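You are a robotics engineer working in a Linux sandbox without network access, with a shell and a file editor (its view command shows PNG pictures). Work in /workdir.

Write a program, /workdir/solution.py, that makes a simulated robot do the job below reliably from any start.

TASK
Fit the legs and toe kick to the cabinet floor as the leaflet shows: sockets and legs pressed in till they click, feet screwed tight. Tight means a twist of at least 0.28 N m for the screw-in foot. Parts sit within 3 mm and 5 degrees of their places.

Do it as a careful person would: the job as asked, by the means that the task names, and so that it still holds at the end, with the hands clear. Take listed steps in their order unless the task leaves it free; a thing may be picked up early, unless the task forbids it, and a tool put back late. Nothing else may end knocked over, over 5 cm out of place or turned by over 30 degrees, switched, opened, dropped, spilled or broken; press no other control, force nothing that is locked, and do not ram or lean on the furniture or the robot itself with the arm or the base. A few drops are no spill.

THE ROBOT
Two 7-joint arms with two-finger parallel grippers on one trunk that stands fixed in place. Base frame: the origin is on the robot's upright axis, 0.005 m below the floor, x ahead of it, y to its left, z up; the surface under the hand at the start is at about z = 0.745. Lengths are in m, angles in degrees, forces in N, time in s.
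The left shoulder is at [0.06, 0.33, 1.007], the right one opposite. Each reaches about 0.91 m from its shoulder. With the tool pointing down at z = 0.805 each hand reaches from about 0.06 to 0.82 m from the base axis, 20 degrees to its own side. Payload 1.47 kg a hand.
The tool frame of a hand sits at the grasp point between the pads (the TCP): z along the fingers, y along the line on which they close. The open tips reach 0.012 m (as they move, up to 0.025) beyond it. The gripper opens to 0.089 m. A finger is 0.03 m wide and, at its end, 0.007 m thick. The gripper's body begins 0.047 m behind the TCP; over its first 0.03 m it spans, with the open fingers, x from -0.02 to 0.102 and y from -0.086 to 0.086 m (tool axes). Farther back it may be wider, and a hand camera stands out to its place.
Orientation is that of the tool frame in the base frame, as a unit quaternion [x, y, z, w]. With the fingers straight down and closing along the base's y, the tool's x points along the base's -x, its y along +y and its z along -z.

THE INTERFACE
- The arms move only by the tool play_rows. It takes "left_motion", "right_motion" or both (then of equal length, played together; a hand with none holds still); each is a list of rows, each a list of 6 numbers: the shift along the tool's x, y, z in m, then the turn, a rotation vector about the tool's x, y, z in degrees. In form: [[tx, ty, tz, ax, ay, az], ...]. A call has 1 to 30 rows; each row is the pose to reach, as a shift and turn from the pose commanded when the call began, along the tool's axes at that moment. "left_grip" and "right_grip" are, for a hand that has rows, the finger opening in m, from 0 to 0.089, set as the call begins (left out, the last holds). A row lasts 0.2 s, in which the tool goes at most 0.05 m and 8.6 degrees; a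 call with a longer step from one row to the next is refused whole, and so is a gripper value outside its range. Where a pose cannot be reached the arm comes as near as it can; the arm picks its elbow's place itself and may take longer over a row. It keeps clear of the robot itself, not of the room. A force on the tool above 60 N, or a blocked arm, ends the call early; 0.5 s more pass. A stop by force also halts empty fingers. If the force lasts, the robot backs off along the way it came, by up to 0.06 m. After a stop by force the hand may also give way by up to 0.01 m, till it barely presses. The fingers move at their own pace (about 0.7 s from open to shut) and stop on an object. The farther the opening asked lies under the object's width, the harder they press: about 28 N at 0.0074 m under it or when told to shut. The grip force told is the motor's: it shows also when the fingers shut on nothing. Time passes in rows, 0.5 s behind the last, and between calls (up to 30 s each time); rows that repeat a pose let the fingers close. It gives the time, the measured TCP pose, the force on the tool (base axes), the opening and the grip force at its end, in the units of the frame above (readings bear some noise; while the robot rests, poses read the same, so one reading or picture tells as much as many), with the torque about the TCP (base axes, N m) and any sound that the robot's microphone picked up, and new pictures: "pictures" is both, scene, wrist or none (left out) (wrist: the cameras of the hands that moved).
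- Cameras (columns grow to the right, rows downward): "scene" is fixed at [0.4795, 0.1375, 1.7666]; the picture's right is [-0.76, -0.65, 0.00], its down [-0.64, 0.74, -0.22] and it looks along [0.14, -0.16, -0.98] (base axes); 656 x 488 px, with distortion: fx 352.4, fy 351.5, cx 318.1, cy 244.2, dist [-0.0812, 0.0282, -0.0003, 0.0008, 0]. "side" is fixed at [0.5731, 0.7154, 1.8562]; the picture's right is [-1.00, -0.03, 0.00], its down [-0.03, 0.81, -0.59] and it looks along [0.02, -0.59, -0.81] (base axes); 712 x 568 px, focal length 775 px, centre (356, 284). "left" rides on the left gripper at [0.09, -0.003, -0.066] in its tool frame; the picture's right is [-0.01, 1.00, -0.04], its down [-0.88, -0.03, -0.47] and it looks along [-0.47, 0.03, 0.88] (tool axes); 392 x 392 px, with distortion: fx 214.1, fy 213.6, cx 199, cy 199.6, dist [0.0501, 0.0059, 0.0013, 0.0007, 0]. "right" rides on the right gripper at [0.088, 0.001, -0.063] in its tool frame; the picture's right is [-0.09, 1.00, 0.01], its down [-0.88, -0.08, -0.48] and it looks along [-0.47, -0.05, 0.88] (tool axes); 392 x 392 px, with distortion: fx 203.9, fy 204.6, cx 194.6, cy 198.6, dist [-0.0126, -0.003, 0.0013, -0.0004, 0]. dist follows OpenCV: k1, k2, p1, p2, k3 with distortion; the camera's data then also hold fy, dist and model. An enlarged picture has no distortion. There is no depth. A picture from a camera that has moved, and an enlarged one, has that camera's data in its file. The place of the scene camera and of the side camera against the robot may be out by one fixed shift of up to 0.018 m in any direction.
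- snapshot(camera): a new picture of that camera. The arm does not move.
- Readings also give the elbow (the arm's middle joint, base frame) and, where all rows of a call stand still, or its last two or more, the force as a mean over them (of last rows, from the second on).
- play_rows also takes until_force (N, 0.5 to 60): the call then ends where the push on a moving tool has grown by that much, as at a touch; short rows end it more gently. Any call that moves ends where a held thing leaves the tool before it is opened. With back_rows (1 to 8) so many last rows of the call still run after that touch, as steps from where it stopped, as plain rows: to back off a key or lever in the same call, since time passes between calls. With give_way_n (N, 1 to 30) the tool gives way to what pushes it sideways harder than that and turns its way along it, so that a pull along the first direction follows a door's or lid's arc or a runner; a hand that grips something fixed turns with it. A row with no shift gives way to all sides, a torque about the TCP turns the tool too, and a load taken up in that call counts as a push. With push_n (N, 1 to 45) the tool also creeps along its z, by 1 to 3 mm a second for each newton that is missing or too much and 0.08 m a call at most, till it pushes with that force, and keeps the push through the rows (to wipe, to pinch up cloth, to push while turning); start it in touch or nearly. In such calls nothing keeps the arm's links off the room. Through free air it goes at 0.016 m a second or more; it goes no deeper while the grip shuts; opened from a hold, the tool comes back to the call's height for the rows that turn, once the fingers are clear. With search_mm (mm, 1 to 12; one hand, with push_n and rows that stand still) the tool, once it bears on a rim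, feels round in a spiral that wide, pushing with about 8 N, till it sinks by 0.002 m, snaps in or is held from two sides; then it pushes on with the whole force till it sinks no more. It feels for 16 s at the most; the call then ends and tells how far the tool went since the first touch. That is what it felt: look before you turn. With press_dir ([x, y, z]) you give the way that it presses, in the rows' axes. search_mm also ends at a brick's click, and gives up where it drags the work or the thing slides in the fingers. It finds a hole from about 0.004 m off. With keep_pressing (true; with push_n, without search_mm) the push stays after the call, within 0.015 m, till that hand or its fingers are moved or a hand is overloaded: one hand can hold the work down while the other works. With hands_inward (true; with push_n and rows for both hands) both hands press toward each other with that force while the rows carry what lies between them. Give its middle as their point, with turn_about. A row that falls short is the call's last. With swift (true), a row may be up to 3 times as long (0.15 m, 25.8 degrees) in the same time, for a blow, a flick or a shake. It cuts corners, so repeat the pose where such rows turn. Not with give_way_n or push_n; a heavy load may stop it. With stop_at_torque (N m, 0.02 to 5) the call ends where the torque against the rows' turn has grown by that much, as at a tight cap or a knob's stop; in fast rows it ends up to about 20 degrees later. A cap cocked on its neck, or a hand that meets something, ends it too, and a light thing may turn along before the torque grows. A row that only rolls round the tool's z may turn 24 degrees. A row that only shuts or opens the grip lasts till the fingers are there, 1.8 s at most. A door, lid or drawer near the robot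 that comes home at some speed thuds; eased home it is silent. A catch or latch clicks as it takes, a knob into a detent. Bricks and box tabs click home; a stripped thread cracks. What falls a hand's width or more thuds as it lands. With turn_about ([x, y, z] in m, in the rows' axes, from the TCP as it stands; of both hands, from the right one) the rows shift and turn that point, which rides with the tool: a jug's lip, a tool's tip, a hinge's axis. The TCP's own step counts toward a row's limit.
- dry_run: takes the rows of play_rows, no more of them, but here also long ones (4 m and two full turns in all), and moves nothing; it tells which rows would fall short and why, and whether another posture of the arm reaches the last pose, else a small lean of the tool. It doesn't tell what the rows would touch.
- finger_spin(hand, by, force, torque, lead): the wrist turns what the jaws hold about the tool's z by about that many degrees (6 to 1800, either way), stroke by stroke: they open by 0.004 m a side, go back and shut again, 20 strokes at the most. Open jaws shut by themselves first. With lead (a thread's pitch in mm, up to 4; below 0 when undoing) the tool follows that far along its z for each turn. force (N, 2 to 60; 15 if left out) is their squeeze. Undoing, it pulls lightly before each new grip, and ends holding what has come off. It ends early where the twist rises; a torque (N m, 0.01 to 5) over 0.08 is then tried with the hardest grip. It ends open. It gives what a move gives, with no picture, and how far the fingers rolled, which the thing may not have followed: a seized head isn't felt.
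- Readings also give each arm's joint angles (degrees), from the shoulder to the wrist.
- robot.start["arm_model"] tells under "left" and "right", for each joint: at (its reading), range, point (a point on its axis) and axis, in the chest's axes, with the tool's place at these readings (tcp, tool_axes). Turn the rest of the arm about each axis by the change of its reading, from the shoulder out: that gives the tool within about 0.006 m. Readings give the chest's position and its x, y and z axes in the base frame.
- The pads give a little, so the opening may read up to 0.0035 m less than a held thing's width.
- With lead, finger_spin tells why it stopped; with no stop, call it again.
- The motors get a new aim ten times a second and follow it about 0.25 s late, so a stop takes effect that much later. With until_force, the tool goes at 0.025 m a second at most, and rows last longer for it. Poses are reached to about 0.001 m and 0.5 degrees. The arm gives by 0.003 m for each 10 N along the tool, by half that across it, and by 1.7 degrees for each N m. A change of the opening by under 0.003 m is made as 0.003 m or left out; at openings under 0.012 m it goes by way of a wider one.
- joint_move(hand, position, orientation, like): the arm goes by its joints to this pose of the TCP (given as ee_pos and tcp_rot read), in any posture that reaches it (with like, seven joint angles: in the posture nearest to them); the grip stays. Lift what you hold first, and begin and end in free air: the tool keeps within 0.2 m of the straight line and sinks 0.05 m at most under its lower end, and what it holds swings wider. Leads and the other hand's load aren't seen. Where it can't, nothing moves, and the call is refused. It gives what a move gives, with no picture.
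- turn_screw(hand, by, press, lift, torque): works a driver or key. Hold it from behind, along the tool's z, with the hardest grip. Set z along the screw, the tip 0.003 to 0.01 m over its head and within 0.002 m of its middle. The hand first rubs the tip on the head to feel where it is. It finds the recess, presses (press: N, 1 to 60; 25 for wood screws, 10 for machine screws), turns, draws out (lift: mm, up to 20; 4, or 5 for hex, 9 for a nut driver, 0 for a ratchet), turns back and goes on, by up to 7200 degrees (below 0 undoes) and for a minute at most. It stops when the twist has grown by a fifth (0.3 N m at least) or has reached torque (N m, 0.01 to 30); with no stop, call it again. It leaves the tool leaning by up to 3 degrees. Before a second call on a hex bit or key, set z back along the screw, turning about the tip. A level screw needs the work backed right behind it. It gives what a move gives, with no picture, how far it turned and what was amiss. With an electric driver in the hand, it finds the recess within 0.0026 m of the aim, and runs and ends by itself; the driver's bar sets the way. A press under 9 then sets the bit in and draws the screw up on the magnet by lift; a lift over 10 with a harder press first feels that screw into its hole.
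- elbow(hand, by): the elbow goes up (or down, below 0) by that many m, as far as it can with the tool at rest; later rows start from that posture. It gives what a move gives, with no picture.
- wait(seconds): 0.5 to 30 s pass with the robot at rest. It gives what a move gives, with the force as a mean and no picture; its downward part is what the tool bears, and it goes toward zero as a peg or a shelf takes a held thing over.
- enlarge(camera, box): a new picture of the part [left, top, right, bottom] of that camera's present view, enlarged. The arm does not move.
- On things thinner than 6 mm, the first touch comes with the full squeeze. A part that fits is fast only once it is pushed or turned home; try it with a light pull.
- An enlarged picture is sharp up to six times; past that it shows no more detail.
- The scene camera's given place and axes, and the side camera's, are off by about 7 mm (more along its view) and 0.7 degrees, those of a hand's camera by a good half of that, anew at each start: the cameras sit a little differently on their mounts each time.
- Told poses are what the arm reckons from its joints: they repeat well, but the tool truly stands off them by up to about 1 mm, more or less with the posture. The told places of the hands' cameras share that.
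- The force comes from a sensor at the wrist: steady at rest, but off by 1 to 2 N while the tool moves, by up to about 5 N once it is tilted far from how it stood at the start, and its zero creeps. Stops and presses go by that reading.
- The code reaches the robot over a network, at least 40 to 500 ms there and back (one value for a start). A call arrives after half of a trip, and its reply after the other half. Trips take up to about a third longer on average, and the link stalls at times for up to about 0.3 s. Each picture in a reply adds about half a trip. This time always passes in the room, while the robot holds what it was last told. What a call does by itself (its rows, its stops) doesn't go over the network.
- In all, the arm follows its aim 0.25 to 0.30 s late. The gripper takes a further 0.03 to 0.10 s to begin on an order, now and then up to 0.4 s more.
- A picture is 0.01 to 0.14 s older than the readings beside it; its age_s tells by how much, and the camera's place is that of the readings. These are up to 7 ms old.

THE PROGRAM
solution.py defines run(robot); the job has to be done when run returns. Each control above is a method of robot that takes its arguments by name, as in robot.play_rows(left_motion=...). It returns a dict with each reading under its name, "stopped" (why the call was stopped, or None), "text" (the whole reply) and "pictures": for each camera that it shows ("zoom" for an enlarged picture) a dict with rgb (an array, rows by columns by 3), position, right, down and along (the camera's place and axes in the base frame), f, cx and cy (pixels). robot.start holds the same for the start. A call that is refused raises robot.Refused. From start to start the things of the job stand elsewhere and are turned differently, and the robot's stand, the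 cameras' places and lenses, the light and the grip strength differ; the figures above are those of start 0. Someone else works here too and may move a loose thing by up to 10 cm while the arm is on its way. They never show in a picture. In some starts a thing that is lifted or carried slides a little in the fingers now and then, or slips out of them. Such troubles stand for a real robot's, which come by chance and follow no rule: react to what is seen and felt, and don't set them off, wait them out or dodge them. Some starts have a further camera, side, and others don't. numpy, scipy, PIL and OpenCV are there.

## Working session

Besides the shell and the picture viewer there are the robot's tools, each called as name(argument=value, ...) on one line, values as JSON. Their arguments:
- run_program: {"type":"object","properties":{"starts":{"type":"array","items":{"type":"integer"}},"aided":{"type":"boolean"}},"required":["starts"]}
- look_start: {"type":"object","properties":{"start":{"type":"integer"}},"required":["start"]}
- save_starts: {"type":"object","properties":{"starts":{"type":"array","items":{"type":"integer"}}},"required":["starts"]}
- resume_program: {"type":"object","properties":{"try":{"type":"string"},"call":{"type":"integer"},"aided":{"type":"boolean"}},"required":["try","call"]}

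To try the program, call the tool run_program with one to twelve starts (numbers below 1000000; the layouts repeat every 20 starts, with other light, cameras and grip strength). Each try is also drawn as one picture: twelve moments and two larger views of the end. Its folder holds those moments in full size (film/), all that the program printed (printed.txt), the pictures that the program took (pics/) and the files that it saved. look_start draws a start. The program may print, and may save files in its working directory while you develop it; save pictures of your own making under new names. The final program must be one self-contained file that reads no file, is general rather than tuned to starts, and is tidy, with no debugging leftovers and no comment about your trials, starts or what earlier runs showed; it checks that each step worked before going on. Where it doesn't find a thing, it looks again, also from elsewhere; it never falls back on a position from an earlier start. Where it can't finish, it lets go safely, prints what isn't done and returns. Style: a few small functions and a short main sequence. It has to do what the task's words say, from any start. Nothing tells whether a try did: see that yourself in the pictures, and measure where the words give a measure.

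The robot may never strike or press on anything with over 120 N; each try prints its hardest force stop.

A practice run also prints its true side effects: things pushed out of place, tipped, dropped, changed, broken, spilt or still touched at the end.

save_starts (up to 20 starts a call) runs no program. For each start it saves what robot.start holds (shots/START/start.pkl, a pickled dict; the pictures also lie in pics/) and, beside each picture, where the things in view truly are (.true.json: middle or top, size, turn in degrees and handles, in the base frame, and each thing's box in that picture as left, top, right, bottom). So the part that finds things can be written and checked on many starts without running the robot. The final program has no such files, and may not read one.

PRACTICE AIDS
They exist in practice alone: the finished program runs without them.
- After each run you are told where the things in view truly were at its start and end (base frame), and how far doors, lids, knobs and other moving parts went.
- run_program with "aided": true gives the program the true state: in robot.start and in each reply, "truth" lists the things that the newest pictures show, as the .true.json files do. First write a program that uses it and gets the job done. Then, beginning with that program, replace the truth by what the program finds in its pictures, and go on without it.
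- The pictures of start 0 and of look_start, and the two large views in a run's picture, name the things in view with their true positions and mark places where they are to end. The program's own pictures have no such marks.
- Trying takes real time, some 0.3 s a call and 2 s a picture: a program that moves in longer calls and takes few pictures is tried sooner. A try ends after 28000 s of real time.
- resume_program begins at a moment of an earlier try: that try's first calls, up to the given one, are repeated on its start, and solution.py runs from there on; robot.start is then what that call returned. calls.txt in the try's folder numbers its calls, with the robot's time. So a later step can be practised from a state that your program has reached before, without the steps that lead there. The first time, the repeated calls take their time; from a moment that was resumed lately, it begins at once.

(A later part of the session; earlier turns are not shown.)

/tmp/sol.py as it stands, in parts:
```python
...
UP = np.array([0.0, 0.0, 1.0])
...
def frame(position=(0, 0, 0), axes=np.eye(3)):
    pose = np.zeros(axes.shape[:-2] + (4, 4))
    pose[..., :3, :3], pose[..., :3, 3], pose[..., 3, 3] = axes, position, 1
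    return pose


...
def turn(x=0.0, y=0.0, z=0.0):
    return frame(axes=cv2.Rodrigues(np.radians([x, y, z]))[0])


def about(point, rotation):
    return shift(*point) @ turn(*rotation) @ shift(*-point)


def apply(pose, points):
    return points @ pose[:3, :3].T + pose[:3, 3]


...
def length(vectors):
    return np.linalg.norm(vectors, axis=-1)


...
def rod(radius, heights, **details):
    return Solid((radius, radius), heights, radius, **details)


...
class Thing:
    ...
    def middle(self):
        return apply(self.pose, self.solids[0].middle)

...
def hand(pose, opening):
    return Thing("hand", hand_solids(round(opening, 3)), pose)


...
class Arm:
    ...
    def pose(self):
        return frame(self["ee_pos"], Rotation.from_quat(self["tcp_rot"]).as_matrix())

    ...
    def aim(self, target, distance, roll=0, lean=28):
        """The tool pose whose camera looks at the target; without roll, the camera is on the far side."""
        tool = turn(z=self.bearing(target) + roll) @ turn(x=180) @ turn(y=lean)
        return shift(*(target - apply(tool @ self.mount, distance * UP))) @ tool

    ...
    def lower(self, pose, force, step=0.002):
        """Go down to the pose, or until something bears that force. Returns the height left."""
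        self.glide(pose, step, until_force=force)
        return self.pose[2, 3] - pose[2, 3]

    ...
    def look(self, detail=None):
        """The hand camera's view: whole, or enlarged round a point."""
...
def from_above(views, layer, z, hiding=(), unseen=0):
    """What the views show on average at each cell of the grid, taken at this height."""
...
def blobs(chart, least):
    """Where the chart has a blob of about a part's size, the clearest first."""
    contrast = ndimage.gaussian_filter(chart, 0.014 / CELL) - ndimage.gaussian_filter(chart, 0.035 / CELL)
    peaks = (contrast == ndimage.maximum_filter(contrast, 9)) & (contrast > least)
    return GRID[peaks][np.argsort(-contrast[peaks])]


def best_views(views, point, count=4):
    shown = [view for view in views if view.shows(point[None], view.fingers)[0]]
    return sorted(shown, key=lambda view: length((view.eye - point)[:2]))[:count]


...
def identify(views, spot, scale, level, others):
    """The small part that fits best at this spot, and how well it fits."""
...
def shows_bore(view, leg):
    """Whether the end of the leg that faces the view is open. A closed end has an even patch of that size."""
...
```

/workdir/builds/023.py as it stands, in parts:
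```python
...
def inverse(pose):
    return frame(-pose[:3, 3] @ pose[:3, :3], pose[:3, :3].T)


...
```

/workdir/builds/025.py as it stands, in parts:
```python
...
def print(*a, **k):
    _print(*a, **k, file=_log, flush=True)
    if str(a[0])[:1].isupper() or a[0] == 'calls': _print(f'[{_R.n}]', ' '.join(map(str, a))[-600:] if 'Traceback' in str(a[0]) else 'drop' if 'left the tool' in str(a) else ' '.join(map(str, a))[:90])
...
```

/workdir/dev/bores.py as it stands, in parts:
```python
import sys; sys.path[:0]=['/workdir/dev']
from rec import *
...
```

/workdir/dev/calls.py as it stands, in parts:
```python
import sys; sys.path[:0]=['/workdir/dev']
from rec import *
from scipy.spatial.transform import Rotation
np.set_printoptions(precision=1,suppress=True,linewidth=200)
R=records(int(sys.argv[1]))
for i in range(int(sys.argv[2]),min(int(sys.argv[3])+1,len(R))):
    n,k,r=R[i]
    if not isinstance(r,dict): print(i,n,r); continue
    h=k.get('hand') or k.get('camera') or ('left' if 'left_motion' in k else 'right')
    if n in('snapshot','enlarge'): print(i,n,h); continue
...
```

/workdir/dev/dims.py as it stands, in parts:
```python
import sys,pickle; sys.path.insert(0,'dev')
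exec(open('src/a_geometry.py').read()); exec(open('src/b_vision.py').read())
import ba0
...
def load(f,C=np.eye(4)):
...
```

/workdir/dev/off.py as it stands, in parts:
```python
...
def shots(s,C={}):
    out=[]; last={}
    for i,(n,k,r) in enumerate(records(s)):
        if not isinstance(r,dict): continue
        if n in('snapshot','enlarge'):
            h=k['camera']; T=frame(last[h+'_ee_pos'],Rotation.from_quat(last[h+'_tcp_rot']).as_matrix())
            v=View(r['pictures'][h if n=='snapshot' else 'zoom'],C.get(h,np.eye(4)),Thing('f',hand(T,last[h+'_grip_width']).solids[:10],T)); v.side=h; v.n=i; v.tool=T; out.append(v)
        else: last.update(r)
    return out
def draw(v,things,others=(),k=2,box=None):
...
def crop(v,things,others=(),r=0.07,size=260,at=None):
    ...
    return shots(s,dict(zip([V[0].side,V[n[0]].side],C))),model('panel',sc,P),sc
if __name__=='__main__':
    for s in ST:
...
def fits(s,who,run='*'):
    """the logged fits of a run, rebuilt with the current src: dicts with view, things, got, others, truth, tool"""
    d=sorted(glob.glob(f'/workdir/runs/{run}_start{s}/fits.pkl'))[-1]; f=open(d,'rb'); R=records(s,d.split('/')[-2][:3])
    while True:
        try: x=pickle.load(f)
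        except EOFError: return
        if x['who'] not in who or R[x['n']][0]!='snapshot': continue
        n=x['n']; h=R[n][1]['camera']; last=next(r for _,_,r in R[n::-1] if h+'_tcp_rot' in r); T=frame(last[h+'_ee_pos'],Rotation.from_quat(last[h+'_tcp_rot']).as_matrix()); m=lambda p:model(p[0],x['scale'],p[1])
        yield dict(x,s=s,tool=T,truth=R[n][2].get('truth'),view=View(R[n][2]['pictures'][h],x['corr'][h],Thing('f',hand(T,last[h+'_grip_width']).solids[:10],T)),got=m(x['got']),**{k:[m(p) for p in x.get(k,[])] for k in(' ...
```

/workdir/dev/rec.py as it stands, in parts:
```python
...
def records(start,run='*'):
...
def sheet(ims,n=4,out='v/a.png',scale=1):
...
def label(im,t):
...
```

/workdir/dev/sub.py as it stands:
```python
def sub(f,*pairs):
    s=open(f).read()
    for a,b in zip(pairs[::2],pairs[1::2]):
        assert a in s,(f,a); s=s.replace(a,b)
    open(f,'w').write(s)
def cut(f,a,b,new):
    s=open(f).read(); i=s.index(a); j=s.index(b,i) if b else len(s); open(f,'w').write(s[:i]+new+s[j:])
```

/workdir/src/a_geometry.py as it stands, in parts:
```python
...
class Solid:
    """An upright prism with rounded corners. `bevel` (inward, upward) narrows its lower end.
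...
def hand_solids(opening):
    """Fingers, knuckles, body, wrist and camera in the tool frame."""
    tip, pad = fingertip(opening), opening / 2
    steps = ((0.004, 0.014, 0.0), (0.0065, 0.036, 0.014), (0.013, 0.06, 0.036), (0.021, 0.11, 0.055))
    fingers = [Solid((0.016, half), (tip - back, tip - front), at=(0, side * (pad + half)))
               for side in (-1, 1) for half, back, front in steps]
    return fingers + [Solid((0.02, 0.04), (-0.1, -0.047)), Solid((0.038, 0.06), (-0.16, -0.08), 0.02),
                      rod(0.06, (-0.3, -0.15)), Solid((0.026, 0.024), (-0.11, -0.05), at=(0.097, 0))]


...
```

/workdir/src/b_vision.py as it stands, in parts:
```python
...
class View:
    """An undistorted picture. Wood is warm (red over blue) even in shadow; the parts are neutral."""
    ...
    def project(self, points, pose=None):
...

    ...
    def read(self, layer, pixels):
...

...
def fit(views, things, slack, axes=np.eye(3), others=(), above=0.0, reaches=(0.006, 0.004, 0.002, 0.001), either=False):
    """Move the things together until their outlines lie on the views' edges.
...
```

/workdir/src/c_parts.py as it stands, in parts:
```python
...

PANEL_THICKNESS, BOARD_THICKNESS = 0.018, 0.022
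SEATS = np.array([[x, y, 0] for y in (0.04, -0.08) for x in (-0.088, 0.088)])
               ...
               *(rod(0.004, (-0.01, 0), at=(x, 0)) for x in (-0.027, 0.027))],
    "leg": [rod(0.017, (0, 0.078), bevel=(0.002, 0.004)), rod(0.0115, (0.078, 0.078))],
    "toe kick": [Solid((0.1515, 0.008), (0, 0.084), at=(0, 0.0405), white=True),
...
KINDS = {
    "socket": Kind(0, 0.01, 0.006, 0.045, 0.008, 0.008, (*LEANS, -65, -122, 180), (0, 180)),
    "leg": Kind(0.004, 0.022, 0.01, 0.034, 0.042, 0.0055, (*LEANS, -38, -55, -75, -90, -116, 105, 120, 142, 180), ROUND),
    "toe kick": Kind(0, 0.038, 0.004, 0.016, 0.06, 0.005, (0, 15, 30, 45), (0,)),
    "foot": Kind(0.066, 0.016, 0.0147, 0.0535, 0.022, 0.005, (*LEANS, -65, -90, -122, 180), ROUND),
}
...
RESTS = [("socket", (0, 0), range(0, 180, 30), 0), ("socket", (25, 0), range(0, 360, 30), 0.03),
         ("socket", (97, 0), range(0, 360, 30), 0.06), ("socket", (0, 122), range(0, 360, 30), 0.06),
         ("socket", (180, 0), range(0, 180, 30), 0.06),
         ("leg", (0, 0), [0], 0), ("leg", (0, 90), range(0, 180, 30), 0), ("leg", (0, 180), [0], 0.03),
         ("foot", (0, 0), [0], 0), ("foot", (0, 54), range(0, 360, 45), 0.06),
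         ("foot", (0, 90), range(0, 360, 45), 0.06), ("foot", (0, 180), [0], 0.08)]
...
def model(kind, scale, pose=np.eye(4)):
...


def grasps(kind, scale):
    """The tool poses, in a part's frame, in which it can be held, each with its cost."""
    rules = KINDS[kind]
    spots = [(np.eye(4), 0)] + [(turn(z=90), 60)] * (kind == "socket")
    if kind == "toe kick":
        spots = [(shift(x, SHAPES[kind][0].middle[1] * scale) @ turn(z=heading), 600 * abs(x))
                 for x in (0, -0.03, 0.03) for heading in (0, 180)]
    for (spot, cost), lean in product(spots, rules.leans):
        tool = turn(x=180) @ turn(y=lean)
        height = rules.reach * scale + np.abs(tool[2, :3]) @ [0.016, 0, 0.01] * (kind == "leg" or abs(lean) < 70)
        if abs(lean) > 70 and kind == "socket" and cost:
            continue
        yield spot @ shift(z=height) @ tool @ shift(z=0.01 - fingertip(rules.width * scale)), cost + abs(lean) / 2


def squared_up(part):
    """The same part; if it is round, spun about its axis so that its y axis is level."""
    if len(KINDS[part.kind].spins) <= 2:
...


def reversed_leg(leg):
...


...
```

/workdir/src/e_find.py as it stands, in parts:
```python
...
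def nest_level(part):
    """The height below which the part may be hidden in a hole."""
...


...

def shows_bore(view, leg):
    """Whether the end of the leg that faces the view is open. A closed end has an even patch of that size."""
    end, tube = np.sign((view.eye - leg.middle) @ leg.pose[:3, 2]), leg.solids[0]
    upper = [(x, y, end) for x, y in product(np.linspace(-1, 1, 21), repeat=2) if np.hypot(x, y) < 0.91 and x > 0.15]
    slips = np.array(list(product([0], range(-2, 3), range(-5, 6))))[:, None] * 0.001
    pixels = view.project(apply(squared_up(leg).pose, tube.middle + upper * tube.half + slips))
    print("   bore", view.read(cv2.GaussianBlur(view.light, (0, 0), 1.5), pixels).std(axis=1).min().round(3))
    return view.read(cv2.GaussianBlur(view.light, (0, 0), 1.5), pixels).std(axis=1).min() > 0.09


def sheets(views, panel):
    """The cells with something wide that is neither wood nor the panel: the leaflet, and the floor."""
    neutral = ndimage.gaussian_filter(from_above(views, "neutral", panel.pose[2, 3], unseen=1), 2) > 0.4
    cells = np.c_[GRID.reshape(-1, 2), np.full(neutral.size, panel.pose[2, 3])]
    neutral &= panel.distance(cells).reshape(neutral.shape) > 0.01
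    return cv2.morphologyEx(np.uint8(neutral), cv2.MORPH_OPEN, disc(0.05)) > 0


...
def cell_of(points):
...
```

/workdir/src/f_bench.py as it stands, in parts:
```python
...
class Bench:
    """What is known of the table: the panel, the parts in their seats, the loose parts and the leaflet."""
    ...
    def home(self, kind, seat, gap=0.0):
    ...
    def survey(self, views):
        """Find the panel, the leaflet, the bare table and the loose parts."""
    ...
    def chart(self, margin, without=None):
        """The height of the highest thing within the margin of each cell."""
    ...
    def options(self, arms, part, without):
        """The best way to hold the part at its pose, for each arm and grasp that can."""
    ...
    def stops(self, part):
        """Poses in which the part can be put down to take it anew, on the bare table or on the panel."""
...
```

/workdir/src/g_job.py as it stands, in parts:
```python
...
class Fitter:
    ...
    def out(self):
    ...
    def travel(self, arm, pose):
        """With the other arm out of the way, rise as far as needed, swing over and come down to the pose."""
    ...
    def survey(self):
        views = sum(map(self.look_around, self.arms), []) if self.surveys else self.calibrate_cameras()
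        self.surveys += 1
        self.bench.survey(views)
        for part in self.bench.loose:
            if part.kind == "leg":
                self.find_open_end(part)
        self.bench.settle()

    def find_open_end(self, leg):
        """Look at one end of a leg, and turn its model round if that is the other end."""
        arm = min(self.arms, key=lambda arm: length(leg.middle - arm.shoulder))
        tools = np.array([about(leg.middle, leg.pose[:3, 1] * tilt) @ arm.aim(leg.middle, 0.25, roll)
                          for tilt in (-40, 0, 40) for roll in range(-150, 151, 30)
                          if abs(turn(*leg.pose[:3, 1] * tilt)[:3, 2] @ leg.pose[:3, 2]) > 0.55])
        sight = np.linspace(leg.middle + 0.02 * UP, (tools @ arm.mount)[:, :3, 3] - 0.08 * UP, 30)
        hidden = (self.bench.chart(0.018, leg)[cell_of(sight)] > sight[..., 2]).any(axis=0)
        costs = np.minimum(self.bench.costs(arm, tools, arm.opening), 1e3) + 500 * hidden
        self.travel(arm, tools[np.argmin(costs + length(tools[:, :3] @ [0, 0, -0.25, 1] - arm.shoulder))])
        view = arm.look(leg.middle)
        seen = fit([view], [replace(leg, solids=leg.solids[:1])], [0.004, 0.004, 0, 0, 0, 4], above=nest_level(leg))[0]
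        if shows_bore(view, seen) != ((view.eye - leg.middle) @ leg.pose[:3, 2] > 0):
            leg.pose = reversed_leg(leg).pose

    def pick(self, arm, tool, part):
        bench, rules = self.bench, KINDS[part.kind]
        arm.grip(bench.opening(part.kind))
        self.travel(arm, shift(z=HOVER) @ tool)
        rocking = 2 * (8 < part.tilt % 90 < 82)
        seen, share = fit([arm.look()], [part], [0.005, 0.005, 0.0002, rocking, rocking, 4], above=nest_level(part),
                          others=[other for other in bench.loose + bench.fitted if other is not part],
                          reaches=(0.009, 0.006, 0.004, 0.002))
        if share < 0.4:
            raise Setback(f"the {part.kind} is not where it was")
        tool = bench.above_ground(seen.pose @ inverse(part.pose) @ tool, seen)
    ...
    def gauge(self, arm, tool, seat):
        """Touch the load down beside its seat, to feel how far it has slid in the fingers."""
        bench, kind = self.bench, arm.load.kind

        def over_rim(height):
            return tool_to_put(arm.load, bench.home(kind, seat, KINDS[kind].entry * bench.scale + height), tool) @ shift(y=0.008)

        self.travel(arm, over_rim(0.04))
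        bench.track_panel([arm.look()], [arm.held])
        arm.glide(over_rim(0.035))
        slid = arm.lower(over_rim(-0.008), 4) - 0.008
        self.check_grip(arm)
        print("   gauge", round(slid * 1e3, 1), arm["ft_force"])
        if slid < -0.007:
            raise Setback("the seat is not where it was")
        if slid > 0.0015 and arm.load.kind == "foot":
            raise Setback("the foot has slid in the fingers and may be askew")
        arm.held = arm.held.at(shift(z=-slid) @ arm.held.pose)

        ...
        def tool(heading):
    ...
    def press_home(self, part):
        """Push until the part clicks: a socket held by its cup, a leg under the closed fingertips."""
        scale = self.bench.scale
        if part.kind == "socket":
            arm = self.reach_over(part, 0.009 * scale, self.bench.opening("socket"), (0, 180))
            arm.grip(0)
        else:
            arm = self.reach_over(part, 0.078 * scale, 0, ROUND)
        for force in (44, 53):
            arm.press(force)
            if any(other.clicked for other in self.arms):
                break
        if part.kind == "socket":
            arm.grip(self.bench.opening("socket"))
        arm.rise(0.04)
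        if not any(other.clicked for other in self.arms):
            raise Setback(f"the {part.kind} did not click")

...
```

```bash
cd /workdir; rm -f v/a.png; cat > dev/b2.py <<'E'
import sys; sys.path[:0]=['/workdir/dev']
from off import *
def borefits(s,run):
    d=glob.glob(f'/workdir/runs/{run}_start{s}/fits.pkl')[0]; f=open(d,'rb'); R=records(s,run)
    while True:
        try: x=pickle.load(f)
        except EOFError: return
        if x['who']!='find_open_end' or R[x['n']][0]!='enlarge': continue
        n=x['n']; h=R[n][1]['camera']; last=next(r for _,_,r in R[n::-1] if h+'_tcp_rot' in r); T=frame(last[h+'_ee_pos'],Rotation.from_quat(last[h+'_tcp_rot']).as_matrix()); m=lambda p:model(p[0],x['scale'],p[1])
        yield dict(s=s,run=run,n=n,pic=R[n][2]['pictures']['zoom'],corr=x['corr'][h],T=T,w=last[h+'_grip_width'],scale=x['scale'],got=x['got'][1],guess=x['things'][0][1])
def mk(x): return View(x['pic'],x['corr'],Thing('f',hand(x['T'],x['w']).solids[:10],x['T'])),model('leg',x['scale'],x['got'])
if __name__=='__main__':
    ims=[]
    for run in '025','023':
      for x in list(borefits(46,run))[:4]:
        v,l=mk(x); shows_bore(v,l); ims.append(label(crop(v,[replace(l,solids=l.solids[:1])],r=0.05,size=330),x['n']))
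    sheet(ims,4)
E
python3 dev/b2.py | head
```

```text
   bore 0.233
   bore 0.238
   bore 0.019
   bore 0.108
   bore 0.24
   bore 0.237
   bore 0.103
   bore 0.019
```

View /workdir/v/a.png

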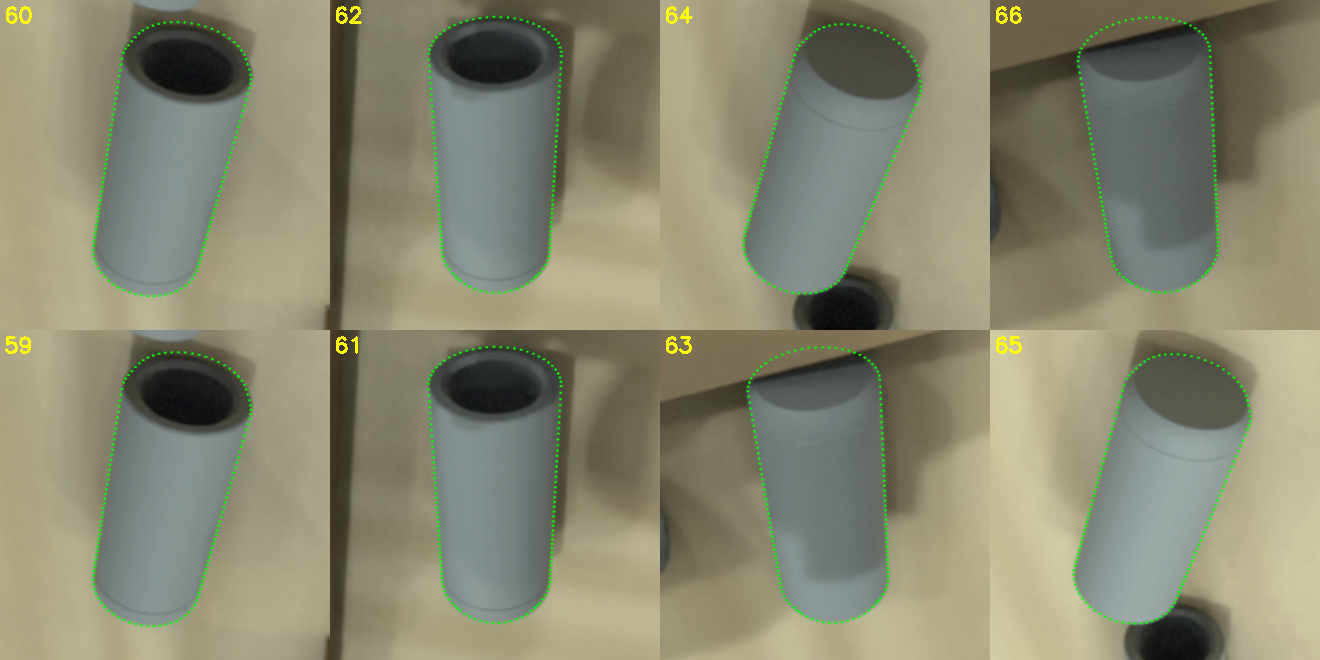

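```bash
cd /workdir; cat runs/02[0345]_start*/log.txt | grep "   bore" | awk '{printf "%.2f\n",$2}' | sort -n | uniq -c | awk '$2<0.2{printf "%s:%s ",$2,$1}'; echo; cat dev/replay.py; cat > dev/w.py <<'E'
"""state(s, run, n): Bench, arms, views of the survey whose track_panel was at call n (current src)"""
from off import *
def state(s,run,n):
    d=glob.glob(f'/workdir/runs/{run}_start{s}/fits.pkl')[0]; f=open(d,'rb'); R=records(s,run); X=[]
    while True:
        try: X.append(pickle.load(f))
        except EOFError: break
    ns=[x['n'] for x in X if x['who']=='track_panel']; n=max(m for m in ns if ns.count(m)>=4 and m<=n); x=next(x for x in X if x['n']==n and x['who']=='track_panel')
    B=Bench(x['fitted'][0][1],x['scale'])
    for k,p in x['fitted'][1:]:
        seat=min(range(1 if k=='toe kick' else 4),key=lambda i:length((B.home(k,i).pose-p)[:3,3])); B.fast.add((k,seat))
    V=[]; last={}
    for i,(nm,k,r) in enumerate(R[:n+1]):
        if not isinstance(r,dict): continue
        if nm=='snapshot': h=k['camera']; V.append((r['pictures'][h],h,frame(last[h+'_ee_pos'],Rotation.from_quat(last[h+'_tcp_rot']).as_matrix()),last[h+'_grip_width']))
        elif nm!='enlarge': last.update(r)
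    V=[View(p,x['corr'][h],Thing('f',hand(T,w).solids[:10],T)) for p,h,T,w in V[-(18 if len(V)<24 else 10):]]
    class Rb: start=R[0][2]
    T=next(r['truth'] for _,_,r in R[n::-1] if isinstance(r,dict) and r.get('truth')) if R[0][2].get('truth') else None
    return B,[Arm(Rb,h) for h in('right','left')],V,T
def show(B): print(*sorted(f'{p.kind[0]}{p.tilt:.0f}({p.middle[0]*1e3:.0f},{p.middle[1]*1e3:.0f},{(p.bottom-B.table)*1e3:.0f})' for p in B.loose))
E
cat > /tmp/t.py <<'E'
import sys; sys.path[:0]=['dev']
from w import *
B,A,V,T=state(46,'025',365); B.survey(V); show(B)
leg=[p for p in B.loose if p.kind=='leg'][0]
if leg.tilt<90: leg.pose=reversed_leg(leg).pose
P=B.options(A,leg,leg); print([(a.side,KINDS['leg'].leans[n],round(o.cost)) for (a,n),o in P.items()])
for st in B.stops(leg):
    H=B.options(A,st,leg); print(round(st.tilt),st.middle[:2],[(a.side[0],KINDS['leg'].leans[n]) for (a,n) in H if (a,n) in P],end='; ')
E
python3 /tmp/t.py 2>&1 | cut -c1-1500 | head
```

```text
0.00:1 0.01:22 0.02:23 0.03:17 0.04:4 0.05:2 0.06:3 0.07:1 0.10:4 0.11:3 0.12:3 0.13:1 0.14:2 0.15:4 0.16:2 0.17:7 0.18:2 0.19:11 
"""replay.py START n1 n2 ...: re-run the solution saved with the run on its recording; draw the fits at these call numbers"""
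import sys,os,glob; sys.path[:0]=['/workdir/dev','/workdir']
from rec import *
class Done(BaseException): pass
class Replay:
    replay=True
    class Refused(Exception): pass
    def __init__(s,start,upto=1e9): s.R=records(start); s.start=s.R[0][2]; s.n=0; s.t=0; s.fits=[]; s.upto=upto; s.truth=None
    def __getattr__(s,name):
        def f(**k):
            s.n+=1
            if s.n>=len(s.R) or s.n>s.upto: raise Done
            n,_,r=s.R[s.n]
            if n!=name: print('diverged at',s.n,n,name); raise Done
            if isinstance(r,str): raise s.Refused(r)
            s.t=r.get('time_s',s.t); return r
        return f
def replay(start,upto=1e9,src=None):
    d=os.path.dirname(sorted(glob.glob(f'/workdir/runs/*_start{start}/rec.pkl'))[-1]); R=Replay(start,upto)
    src=src or sorted(f for f in glob.glob('/workdir/builds/*.py') if os.path.basename(f)[:3]<=os.path.basename(d)[:3])[-1]
    os.makedirs('/tmp/rp',exist_ok=True); os.chdir('/tmp/rp'); import types; M=types.ModuleType('sol'); sys.modules['sol']=M; G=M.__dict__
    exec(compile(open(src).read(),src,'exec'),G); F=G['Fitter']; init=F.__init__
    def keep(s,*a): init(s,*a); R.fitter=s
    F.__init__=keep
    try: G['run'](R)
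    except Done: pass
    os.chdir('/workdir'); return R,M
def drawn(M,v,groups,others=(),k=2):
    im=cv2.resize(np.clip(255*(v.rgb[...,::-1]/255)**0.55,0,255).astype(np.uint8),None,fx=k,fy=k)
    for g,c in groups:
        p,o,w=M.outline(v,g,v.blinds(others))[:3]
        for u in v.project(p): cv2.circle(im,tuple(np.int32((u+.5)*k*8-4)),5,c,-1,cv2.LINE_AA,3)
    return im
if __name__=='__main__':
    ns=[int(x) for x in sys.argv[2:]]; R,M=replay(int(sys.argv[1]),max(ns)); ims=[]
    for n in ns:
        fs=[f for f in R.fits if f[0]==n]
        gs=[([t.at(f[4].pose@M.inverse(f[3][0].pose)@t.pose) for t in f[3]],c) for f,c in zip(fs,[(0,255,0),(255,200,0),(0,0,255),(255,0,255)]*5)]
        ims.append(label(drawn(M,fs[0][2][0],gs,k=2 if len(ns)<3 else 1.25),n))
    sheet(ims,min(len(ims),3))
   kick [(0, np.float64(0.47)), (0, np.float64(0.78)), (57, np.float64(0.15)), (72, np.float64(0.14))]
f0(427,-254,5) f0(435,-350,5) f0(519,-247,4) f0(527,-342,5) l0(376,38,22) t0(691,4,22)
[]
0 [0.619 0.234] []; 90 [0.619 0.234] []; 90 [0.619 0.234] []; 90 [0.619 0.234] []; 90 [0.619 0.234] []; 90 [0.619 0.234] []; 90 [0.619 0.234] []; 90 [0.619 0.234] []; 90 [0.619 0.234] []; 90 [0.619 0.234] []; 90 [0.619 0.234] []; 90 [0.619 0.234] []; 90 [0.619 0.234] []; 180 [0.619 0.234] []; 0 [ 0.568 -0.459] []; 90 [ 0.568 -0.459] []; 90 [ 0.568 -0.459] []; 90 [ 0.568 -0.459] []; 90 [ 0.568 -0.459] []; 90 [ 0.568 -0.459] []; 90 [ 0.568 -0.459] []; 90 [ 0.568 -0.459] []; 90 [ 0.568 -0.459] []; 90 [ 0.568 -0.459] []; 90 [ 0.568 -0.459] []; 90 [ 0.568 -0.459] []; 90 [ 0.568 -0.459] []; 180 [ 0.568 -0.459] []; 0 [0.613 0.363] []; 90 [0.613 0.363] []; 90 [0.613 0.363] []; 90 [0.613 0.363] []; 90 [0.613 0.363] []; 90 [0.613 0.363] []; 90 [0.613 0.363] []; 90 [0.613 0.363] []; 90 [0.613 0.363] [];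 90 [0.613 0.363] []; 90 [0.613 0.363] []; 90 [0.613 0.363] []; 90 [0.613 0.363] []; 180 [0.613 0.363] []; 0 [ 0.4496 -0.0453] []; 90 [ 0.4496 -0.0453] []; 90 [ 0.4496 -0.0453] []; 90 [ 0.4496 -0.0453] []; 90 [ 0.4496 -0.0453] []; 90 [ 0.4496 -0.0453] []; 90 [ 0.4496 -0.0453] []; 90 [ 0.4496 -0.0453] []; 90 [ 0.4496 -0.0453] []; 90 [ 0.4496 -0.0453] []; 90 [ 0.4496 -0.0453] []; 90 [ 0.4496 -0.0453] []; 90 [ 0.4496 -0.0453] []; 180 [ 0.4496 -0.0453] []; 0 [ 0.5544 -0.0328] []; 90 [ 0.5544 -0.0328] []; 90 [ 0.5544 -0.0328] []; 90 [ 0.5544 -0.0328] []; 90 [ 0.5544 -0.0328] []; 90 [ 0.5544 -0.0328] []; 90 [ 0.5544 -0.0328] []; 90 [ 0.5544 -0.0328] []; 90 [ 0.5544 -0.0328] []; 90 [ 0.5544 -0.0
```

```bash
cd /workdir; python3 - <<'E'
import sys; sys.path[:0]=['dev']
from sub import *
cut('src/c_parts.py','        height = rules.reach * scale + np.abs','        yield spot','''        height = rules.reach * scale
        if kind == "leg" or abs(lean) < 70:
            height += np.abs(tool[2, :3]) @ [0.016, 0, 0.01]
        if kind == "leg" and abs(lean) > 90:
            height = LEG_LENGTH * scale - height
        if kind == "socket" and abs(lean) > 70 and cost:
            continue  # the plate is in the way
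''')
sub('src/c_parts.py','PANEL_THICKNESS, BOARD_THICKNESS = 0.018, 0.022','PANEL_THICKNESS, BOARD_THICKNESS, LEG_LENGTH = 0.018, 0.022, 0.078',
 'rod(0.017, (0, 0.078), bevel=(0.002, 0.004)), rod(0.0115, (0.078, 0.078))','rod(0.017, (0, LEG_LENGTH), bevel=(0.002, 0.004)), rod(0.0115, (LEG_LENGTH, LEG_LENGTH))')
sub('src/g_job.py','0.078 * scale','LEG_LENGTH * scale')
cut('src/e_find.py','def shows_bore','def sheets','''def bore_evidence(view, leg):
    """Above 0 if the leg seems open at its model's upper end, below 0 if at the lower. A closed end looks even."""
    end, tube = np.sign((view.eye - leg.middle) @ leg.pose[:3, 2]), leg.solids[0]
    upper = [(x, y, end) for x, y in product(np.linspace(-1, 1, 21), repeat=2) if np.hypot(x, y) < 0.91 and x > 0.15]
    slips = np.array(list(product([0], range(-2, 3), range(-5, 6))))[:, None] * 0.001
    pixels = view.project(apply(squared_up(leg).pose, tube.middle + upper * tube.half + slips))
    unevenness = view.read(cv2.GaussianBlur(view.light, (0, 0), 1.5), pixels).std(axis=1).min()
    print("   bore", unevenness.round(3))
    return end * np.log(unevenness / 0.09 + 1e-3)


''')
cut('src/g_job.py','    def find_open_end','    def pick','''    def find_open_end(self, leg):
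        """Look at one end of a leg, in doubt at both, and turn its model round if the bore is at the other."""
        arm = min(self.arms, key=lambda arm: length(leg.middle - arm.shoulder))
        tools = np.array([about(leg.middle, leg.pose[:3, 1] * tilt) @ arm.aim(leg.middle, 0.25, roll)
                          for tilt in (-40, 0, 40) for roll in range(-150, 151, 30)
                          if abs(turn(*leg.pose[:3, 1] * tilt)[:3, 2] @ leg.pose[:3, 2]) > 0.55])
        eyes = (tools @ arm.mount)[:, :3, 3]
        ends = np.sign((eyes - leg.middle) @ leg.pose[:3, 2])
        sight = np.linspace(leg.middle + 0.02 * UP, eyes - 0.08 * UP, 30)
        hidden = (self.bench.chart(0.018, leg)[cell_of(sight)] > sight[..., 2]).any(axis=0)
        costs = self.bench.costs(arm, tools, arm.opening) + 500 * hidden
        stretch, evidence = length(tools[:, :3] @ [0, 0, -0.25, 1] - arm.shoulder), 0
        for _ in range(2):
            best = np.argmin(np.minimum(costs, 1e3 + 500 * hidden) + stretch)
            self.travel(arm, tools[best])
            view = arm.look(leg.middle)
            tube = replace(leg, solids=leg.solids[:1])
            evidence += bore_evidence(view, fit([view], [tube], [0.004, 0.004, 0, 0, 0, 4], above=nest_level(leg))[0])
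            stretch[ends == ends[best]] += 1e4
            if abs(evidence) > 0.5:
                break
        if evidence < 0:
            leg.pose = reversed_leg(leg).pose

''')
E
python3 dev/calls.py 49 178 188 j | cut -c1-170; sed -n '/\[289 t/,/\[376 t/p' runs/025_start49/log.txt | grep "survey\|Setb\| t=" | sed 's/ [fs][0-9]*([-0-9,]*)//g' | cut -c1-200; grep "survey" runs/025_start49/log.txt | head -2 | cut -c1-330; python3 dev/calls.py 46 455 460 j | cut -c1-170
```

```text
178 play_ r t=317 1 {'grip': 0.047} [ 661.6 -489.8  766.7] tilt15 F [ 0.1 -0.1  0. ] w46.5   [-15  37   0 106   2  23  -3]
179 play_ r t=318 3  [ 661.6 -490.1  811.1] tilt15 F [-0.1 -0.3 -0.6] w46.5   [-15  31   0 106   1  28  -3]
180 play_ r t=324 1 {'grip': 0.047} [ 661.6 -490.   811. ] tilt15 F [ 0.  -0.2 -0.6] w46.5   [-15  31   0 106   1  28  -3]
181 play_ r t=326 3  [ 661.7 -489.9  854.5] tilt15 F [-0.7  0.1  0.1] w46.5   [-15  27   0 105   1  33  -3]
182 joint r t=328   [ 662.9 -436.9  845.2] tilt30 F [ 0.4  0.3 -0.5] w46.5   [ -5  26  -1 110 -45  32  59]
183 joint r t=330   [ 680.8 -343.   854.5] tilt52 F [0.4 0.7 0.8] w46.5   [  5  25   0 115 -96  31 125]
184 play_ r t=331 2  [ 681.2 -344.   823.7] tilt52 F [ 0.4 -0.1  0.4] w46.5   [   5   29   -1  114 -101   31  131]
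185 snapshot right
186 play_ r t=332 2  [ 682.7 -343.3  811.1] tilt52 F [-1.1 -2.7  8.6] w46.5   [   6   31   -1  113 -101   32  134]
187 play_ r t=333 2  [ 680.2 -341.8  799.7] tilt52 F [0.8 0.2 0.3] w46.5   [   6   32   -1  112 -100   34  133]
188 play_ r t=334 1 {'grip': 0.059} [ 680.2 -341.9  799.7] tilt52 F [ 0.6 -0.6  0.2] w59.1   [   6   32   -1  112 -100   34  133]
[289 t=520] right leg [ 0.5511 -0.3176] -> 0 tilts 0 0
Setback: no leg found that can be brought to a free seat
[345] survey s=0.9886 [ 0.4867 -0.0441  0.7429] l90(706,-362,-1) t0(713,-103,21)
[345 t=627] right leg [ 0.7064 -0.3621] -> 2 tilts 52 38
[376 t=678] right toe kick [ 0.7128 -0.1028] -> 0 tilts 0 0
[66] survey s=0.9886 [ 0.4907 -0.0435  0.7429] f0(386,-389,5) f0(397,-301,3) f0(454,-486,-1) f54(470,-231,-2) l0(541,-406,3) l0(551,-318,3) l90(605,-525,1) l90(707,-363,-1) s0(517,285,11) s0(568,160,11) s0(601,257,11) s21(407,176,-2) t0(712,-112,22)
[228] survey s=0.9886 [ 0.4875 -0.0435  0.7429] f0(386,-388,5) f0(397,-300,5) f0(454,-486,-1) f54(470,-231,-2) l0(541,-406,3) l0(551,-318,3) l90(687,-497,0) t0(712,-103,22)
455 snapshot left
456 joint l t=886   [775.5 167.3 945. ] tilt20 F [-0.2  0.7  0. ] w88.6   [ 14  42   1  67 -10  53 -31]
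457 joint l t=888   [909.3 389.5 924.1] tilt54 F [-1.5  1.1  0.9] w88.6   [  3  68  -2  38 -52  43  24]
458 play_ l t=889 6  [914.8 388.5 922.1] tilt54 F [-1.1  0.9  0.5] w88.6   [  3  77  -1  22 -48  49  18]
459 play_ l t=890 6  [914.8 388.4 921.9] tilt54 F [-1.1  1.2  0. ] w88.6   [  3  77  -1  22 -48  49  18]
460 play_ l t=891 1 {'grip': 0.089} [914.8 388.4 921.9] tilt54 F [-1.2  1.3 -0.1] w88.6   [  3  77  -1  22 -48  49  18]
```

```bash
cd /workdir; rm -f v/a.png; for a in "47 153 t/,/\[228" "47 309 t/,/\[391" "48 451 t/,/\[500" "41 210 t/,/\[285"; do set -- $a; s=$1; shift; echo == $s; sed -n "/\[$*/p" runs/025_start$s/log.txt | grep -v "bore\|find_open\|kick\|track_panel\|side\|down 0 1[78]" | cut -c1-250; done; grep survey runs/025_start47/log.txt | head -1 | cut -c1-400; python3 dev/calls.py 47 339 352 | cut -c1-150; python3 dev/calls.py 48 452 470 | cut -c1-150
```

```text
== 47
[153 t=328] left socket [0.428  0.3158] -> None tilts 58 20
   158 pick 0.78 -0.4 -0.6 -0.1 -0.0 0.0 0.6
Setback: the fingers do not get down to the socket
[228] survey s=1.0511 [0.4693 0.0781 0.7509] f0(428,-161,6) f0(436,-255,5) f0(520,-153,5) f0(583,-334,-2) l0(593,-146,4) l0(602,-239,-4) l0(664,-236,1) l90(766,-165,0) s0(455,316,12) t0(728,110,23)
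== 47
[309 t=633] right leg [ 0.664  -0.2356] -> 3 tilts 0 0
   315 pick 0.64 0.6 1.7 0.0 0.0 -0.0 -0.8
   down 0 -0.9
   gauge -3.5 [-0.1  0.2  0.6]
   325 track_load 0.57 -1.7 -0.1 0.0 -0.0 -0.3 -0.6
   gap leg 3 [0.8 0.4 1.2]
   heard 337 snap
[338 t=680] right leg [ 0.6019 -0.2393] -> 2 tilts 0 0
   341 pick 0.51 -3.5 -1.4 0.1 0.0 -0.0 -2.9
   down 0 -0.4
   gauge -7.6 [-0.1  0.3  0. ]
Setback: the seat is not where it was
[391] survey s=1.0511 [0.4685 0.0791 0.7509] f0(427,-161,6) f0(436,-256,5) f0(519,-153,5) f0(583,-334,-1) l0(593,-147,4) l0(601,-240,3) t0(729,110,22)
== 48
[451 t=962] left foot [ 0.3609 -0.2113] -> 3 tilts 0 0
   455 pick 0.70 -0.2 -0.4 0.0 0.0 0.0 -0.5
   down 0 0.1
   chaos foot [ 0.3305 -0.0507  0.887 ] 111
Setback: the foot is not properly in the hand
[500] survey s=1.0428 [0.4316 0.0353 0.7532] f0(347,-305,5) f0(506,-426,-1) f62(363,-209,19)
== 41
[210 t=389] left leg [ 0.5174 -0.3625] -> 0 tilts 52 38
   216 pick 0.65 0.4 1.2 -0.1 0.0 0.0 -0.3
   down 0 16.8
   down 0 4.1
   gauge 1.4 [ 0.5  0.7 -0.1]
   239 track_load 0.07 2.1 -2.1 -0.0 -0.0 -0.0 -0.6
Setback: the leg has twisted in the hand
[285] survey s=1.0252 [0.358  0.0116 0.7559] f0(294,-201,4) f0(299,-293,6) f0(384,-196,5) f0(387,-288,8) l0(456,-193,2) l90(517,-343,-0) l90(583,-186,-2) t0(590,50,21)
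[68] survey s=1.0511 [0.4724 0.0757 0.7509] f0(428,-161,6) f0(436,-255,6) f0(520,-153,6) f0(583,-334,-1) l0(593,-147,4) l0(601,-240,4) l0(664,-235,3) l90(766,-166,1) s0(423,425,12) s0(518,430,13) s0(523,320,12) s180(428,316,0) t0(728,111,22)
339 play_ r t=683 1 {'grip': 0.049} [574.3  15.4 910.6] tilt0 F [-0.2  0.3  0. ] w49.1  
340 joint r t=684   [ 601.3 -239.1  867.1] tilt0 F [-0.2  0.6  0. ] w49.1  
341 snapshot right
342 play_ r t=685 2  [ 598.9 -240.7  846.9] tilt0 F [-0.5  0.2  0.2] w49.1  
343 play_ r t=688 11 {'force': 6} [ 598.3 -240.6  806.6] tilt0 F [-0.3  0.1  0.3] w49.1  
344 play_ r t=689 1 {'grip': 0.0} [ 598.3 -240.6  806.8] tilt0 F [-0.5  0.4  0.3] w35.5  
345 play_ r t=690 2  [ 598.1 -240.9  836.5] tilt0 F [-0.3  0.1 -0.5] w35.5  
346 play_ r t=692 4  [ 598.  -240.9  922.2] tilt0 F [-0.3  0.2 -0.5] w35.5  
347 joint r t=694   [398.5 -25.9 921.2] tilt0 F [-0.2  0.5 -0.4] w35.5  
348 play_ r t=695 2  [397.8 -26.4 896.9] tilt0 F [-0.3  0.1 -0.5] w35.5  
349 snapshot right
350 play_ r t=696 2  [397.2 -26.3 891.4] tilt0 F [-0.2  0.4 -0.4] w35.5  
351 play_ r t=702 23 {'force': 4} [396.6 -25.8 849. ] tilt0 F [-0.1  0.3  0. ] w35.5  
352 play_ r t=703 4  [397.1 -25.8 921.8] tilt0 F [-0.5  0.2 -0.4] w35.5  
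452 play_ l t=966 1 {'grip': 0.069} [461.4 -61.  920.1] tilt0 F [0.1 0.  1.2] w69.2  
453 joint l t=969   [ 360.7 -212.2  863.4] tilt0 F [0.  0.  1.2] w69.2  
454 play_ l t=970 2  [ 361.4 -210.   854.8] tilt0 F [ 0.1 -0.1  1.2] w69.2  
455 snapshot left
456 play_ l t=972 2  [ 360.2 -212.6  833.9] tilt1 F [0.1 0.  1. ] w69.2  
457 play_ l t=975 11 {'force': 6} [ 361.2 -211.5  794.4] tilt0 F [0.  0.1 1.1] w69.2  
458 play_ l t=977 1 {'grip': 0.0} [ 361.1 -211.6  794.7] tilt0 F [0.  0.1 1.1] w56.0  
459 play_ l t=978 2  [ 360.8 -210.9  825.2] tilt0 F [ 0.2 -0.3  0.8] w56.0  
460 joint l t=980   [331.2 -50.9 932.7] tilt0 F [ 0.1 -0.2  0.8] w56.0  
461 snapshot left
462 play_ l t=982 2  [330.8 -51.3 929. ] tilt0 F [0.1 0.  0.7] w56.0  
463 play_ l t=987 23 {'force': 4} [330.5 -50.7 900.4] tilt0 F [ 0.2 -0.1  0.8] w56.0  
464 play_ l t=989 1 {'grip': 0.06} [330.6 -50.7 900.7] tilt0 F [0.2 0.1 1. ] w59.5  
465 play_ l t=990 5  [330.6 -50.7 900.6] tilt0 F [0.3 0.  1. ] w59.5  
466 play_ l t=992 1 {'grip': 0.0} [330.6 -50.7 900.7] tilt0 F [0.3 0.1 1.1] w39.6  
467 play_ l t=994 2  [331.2 -50.7 923.4] tilt0 F [0.  0.  0.7] w39.6  
468 joint l t=996   [ 360.1 -211.6  923.6] tilt0 F [0.2 0.  0.8] w39.6  
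469 play_ l t=998 4  [ 362.2 -210.4  835.1] tilt0 F [0.  0.1 0.7] w39.6  
470 play_ l t=1000 16 {'force': 4} [ 361.2 -210.8  819. ] tilt0 F [0.2 0.  1. ] w39.6  nd): the force on the tool changed by as much
```

```bash
cd /workdir; rm -f v/a.png; cat > /tmp/t.py <<'E'
import sys; sys.path[:0]=['dev']
from w import *
ims=[]
x=next(x for x in fits(47,['pick'],'025') if x['n']==158); ims.append(crop(x['view'],[x['got']],r=0.06,size=330))
B,A,V,T=state(47,'025',68); print([t['tilt'] for t in T if t['name']=='leg socket'])
p,sh=identify(V,np.array([.428,.316]),B.scale,B.table,[]); print(p.kind,p.tilt,sh)
ims+=[crop(v,[p],r=0.06,size=330) for v in best_views(V,p.middle)[:3]]
x=next(x for x in fits(49,['pick'],'025') if x['n']==185); k=[t for t in x['others'] if t.kind=='toe kick'][0]
r=records(49,'025')[186][2]; Tl=frame(r['right_ee_pos'],Rotation.from_quat(r['right_tcp_rot']).as_matrix())
c=apply(inverse(Tl)@k.pose,k.solids[0].corners); print(c[np.argsort(length(c))[:4]])
for xx in x,next(x for x in fits(46,['track_panel'],'025') if x['n']==264),next(x for x in fits(48,['pick'],'025') if x['n']==455):
    w=records(xx['s'],'025')[xx['n']-1][2]; w=w.get('right_grip_width') if xx['s']!=48 else w['left_grip_width']; v=xx['view']; v.fingers=[]
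    ims.append(cv2.resize(draw(v,[Thing('h',hand(xx['tool'],w).solids[:8],xx['tool'])],k=1),(330,330)))
sheet(ims,4)
E
python3 /tmp/t.py 2>&1 | cut -c1-300 | head -20
cat > dev/bumps.py <<'E'
import sys; sys.path[:0]=['/workdir/dev']
import pickle,glob,numpy as np
for run in sys.argv[1:]:
  for d in sorted(glob.glob(f'/workdir/runs/{int(run):03d}_*/rec.pkl')):
    f=open(d,'rb'); i=-1; out=[]
    while True:
        try: n,k,r=pickle.load(f); i+=1
        except EOFError: break
        if not isinstance(r,dict) or n not in('play_rows','joint_move') or k.keys()&{'until_force','push_n','stop_at_torque','left_grip','right_grip'}: continue
        h=k.get('hand') or ('left' if 'left_motion' in k else 'right'); F=np.array(r[h+'_ft_force'])
        if np.linalg.norm(F)>5.5 : out.append(f"{i}:{F.round().astype(int).tolist()}w{r[h+'_grip_width']*1e3:.0f}")
    if out: print(d.split('/')[-2],*out[:8])
E
python3 dev/bumps.py 19 20 23 25 | cut -c1-250
```

```text
[0, 0, 0, 0]
socket 0.0 0.7792095114306888
[[-0.0081 -0.07   -0.0533]
 [ 0.0001 -0.0783 -0.0427]
 [-0.0734 -0.0684 -0.002 ]
 [-0.0651 -0.0767  0.0087]]
019_start27 251:[-2, -1, 14]w34 319:[1, -1, -6]w17
020_start33 183:[1, 2, 5]w50
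023_start41 627:[-2, 1, 12]w0 628:[-5, 7, 25]w0
023_start44 264:[-2, -2, 5]w46 268:[-3, -1, 7]w46 362:[-1, 2, 11]w32
023_start45 299:[-2, 3, 5]w60 303:[-1, 3, 5]w60
025_start41 326:[-1, -2, 7]w48
025_start47 161:[-1, 0, 9]w61 165:[-1, 0, 10]w60 169:[0, 0, 8]w60 173:[-2, 0, 9]w61 177:[-2, 0, 8]w61 181:[-1, 0, 8]w61 185:[-2, 0, 9]w61
025_start49 186:[-1, -3, 9]w46
```

View /workdir/v/a.png

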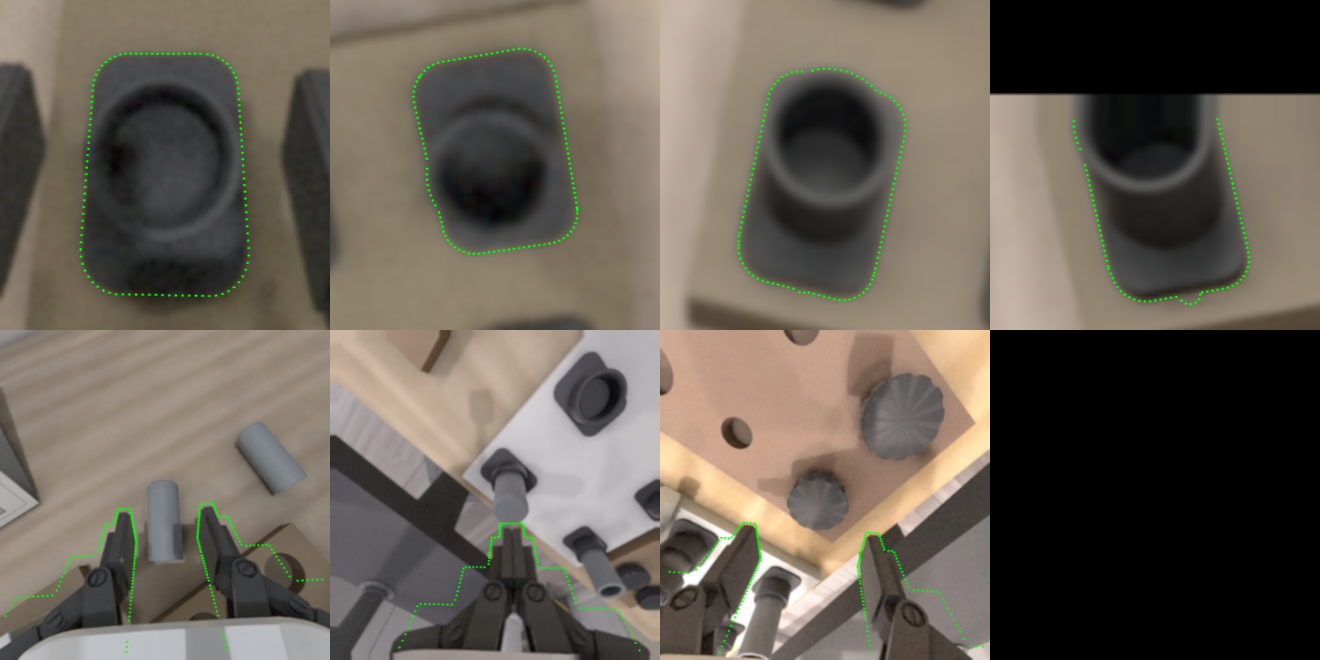

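```bash
cd /workdir; python3 - <<'E'
import sys; sys.path[:0]=['dev']
from sub import *
sub('src/a_geometry.py','''    return fingers + [Solid((0.02, 0.04), (-0.1, -0.047)), Solid''','''    return fingers + [Solid((0.02, 0.066 + 0.23 * opening), (-0.1, -0.047)), Solid''')
sub('src/g_job.py','arm.lower(over_rim(-0.008), 4) - 0.008','arm.lower(over_rim(-0.012), 4) - 0.012','if slid < -0.007:','if slid < -0.011:')
E
cat > /tmp/t.py <<'E'
import sys; sys.path[:0]=['dev']
from w import *
import off
B,A,V,T=state(47,'025',68)
spot=min(blobs(from_above(V,'grey',B.table+0.031*B.scale,[]),0.15),key=lambda s:length(s-[.428,.316])); print(spot)
R0=list(RESTS)
for lv in 0,0.01,0.02:
  for r in R0[:5]:
    RESTS[:]=[r]; p,sh=identify(V,spot,B.scale,B.table+lv,[]); print(lv,r[1],round(p.tilt),round(sh,2),round((p.bottom-B.table)*1e3),end=' | ')
  print()
E
python3 /tmp/t.py 2>&1 | cut -c1-300 | head
```

```text
[0.427 0.312]
0 (0, 0) 0 0.78 13 | 0 (25, 0) 17 0.46 8 | 0 (97, 0) 97 0.23 0 | 0 (0, 122) 122 0.36 -4 | 0 (180, 0) 180 0.64 1 | 
0.01 (0, 0) 0 0.78 11 | 0.01 (25, 0) 12 0.57 9 | 0.01 (97, 0) 97 0.23 13 | 0.01 (0, 122) 130 0.35 15 | 0.01 (180, 0) 180 -0.31 0 | 
0.02 (0, 0) 0 -0.44 9 | 0.02 (25, 0) 11 -0.42 9 | 0.02 (97, 0) 97 -0.77 13 | 0.02 (0, 122) 130 0.35 15 | 0.02 (180, 0) 180 -0.31 0 | 
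```

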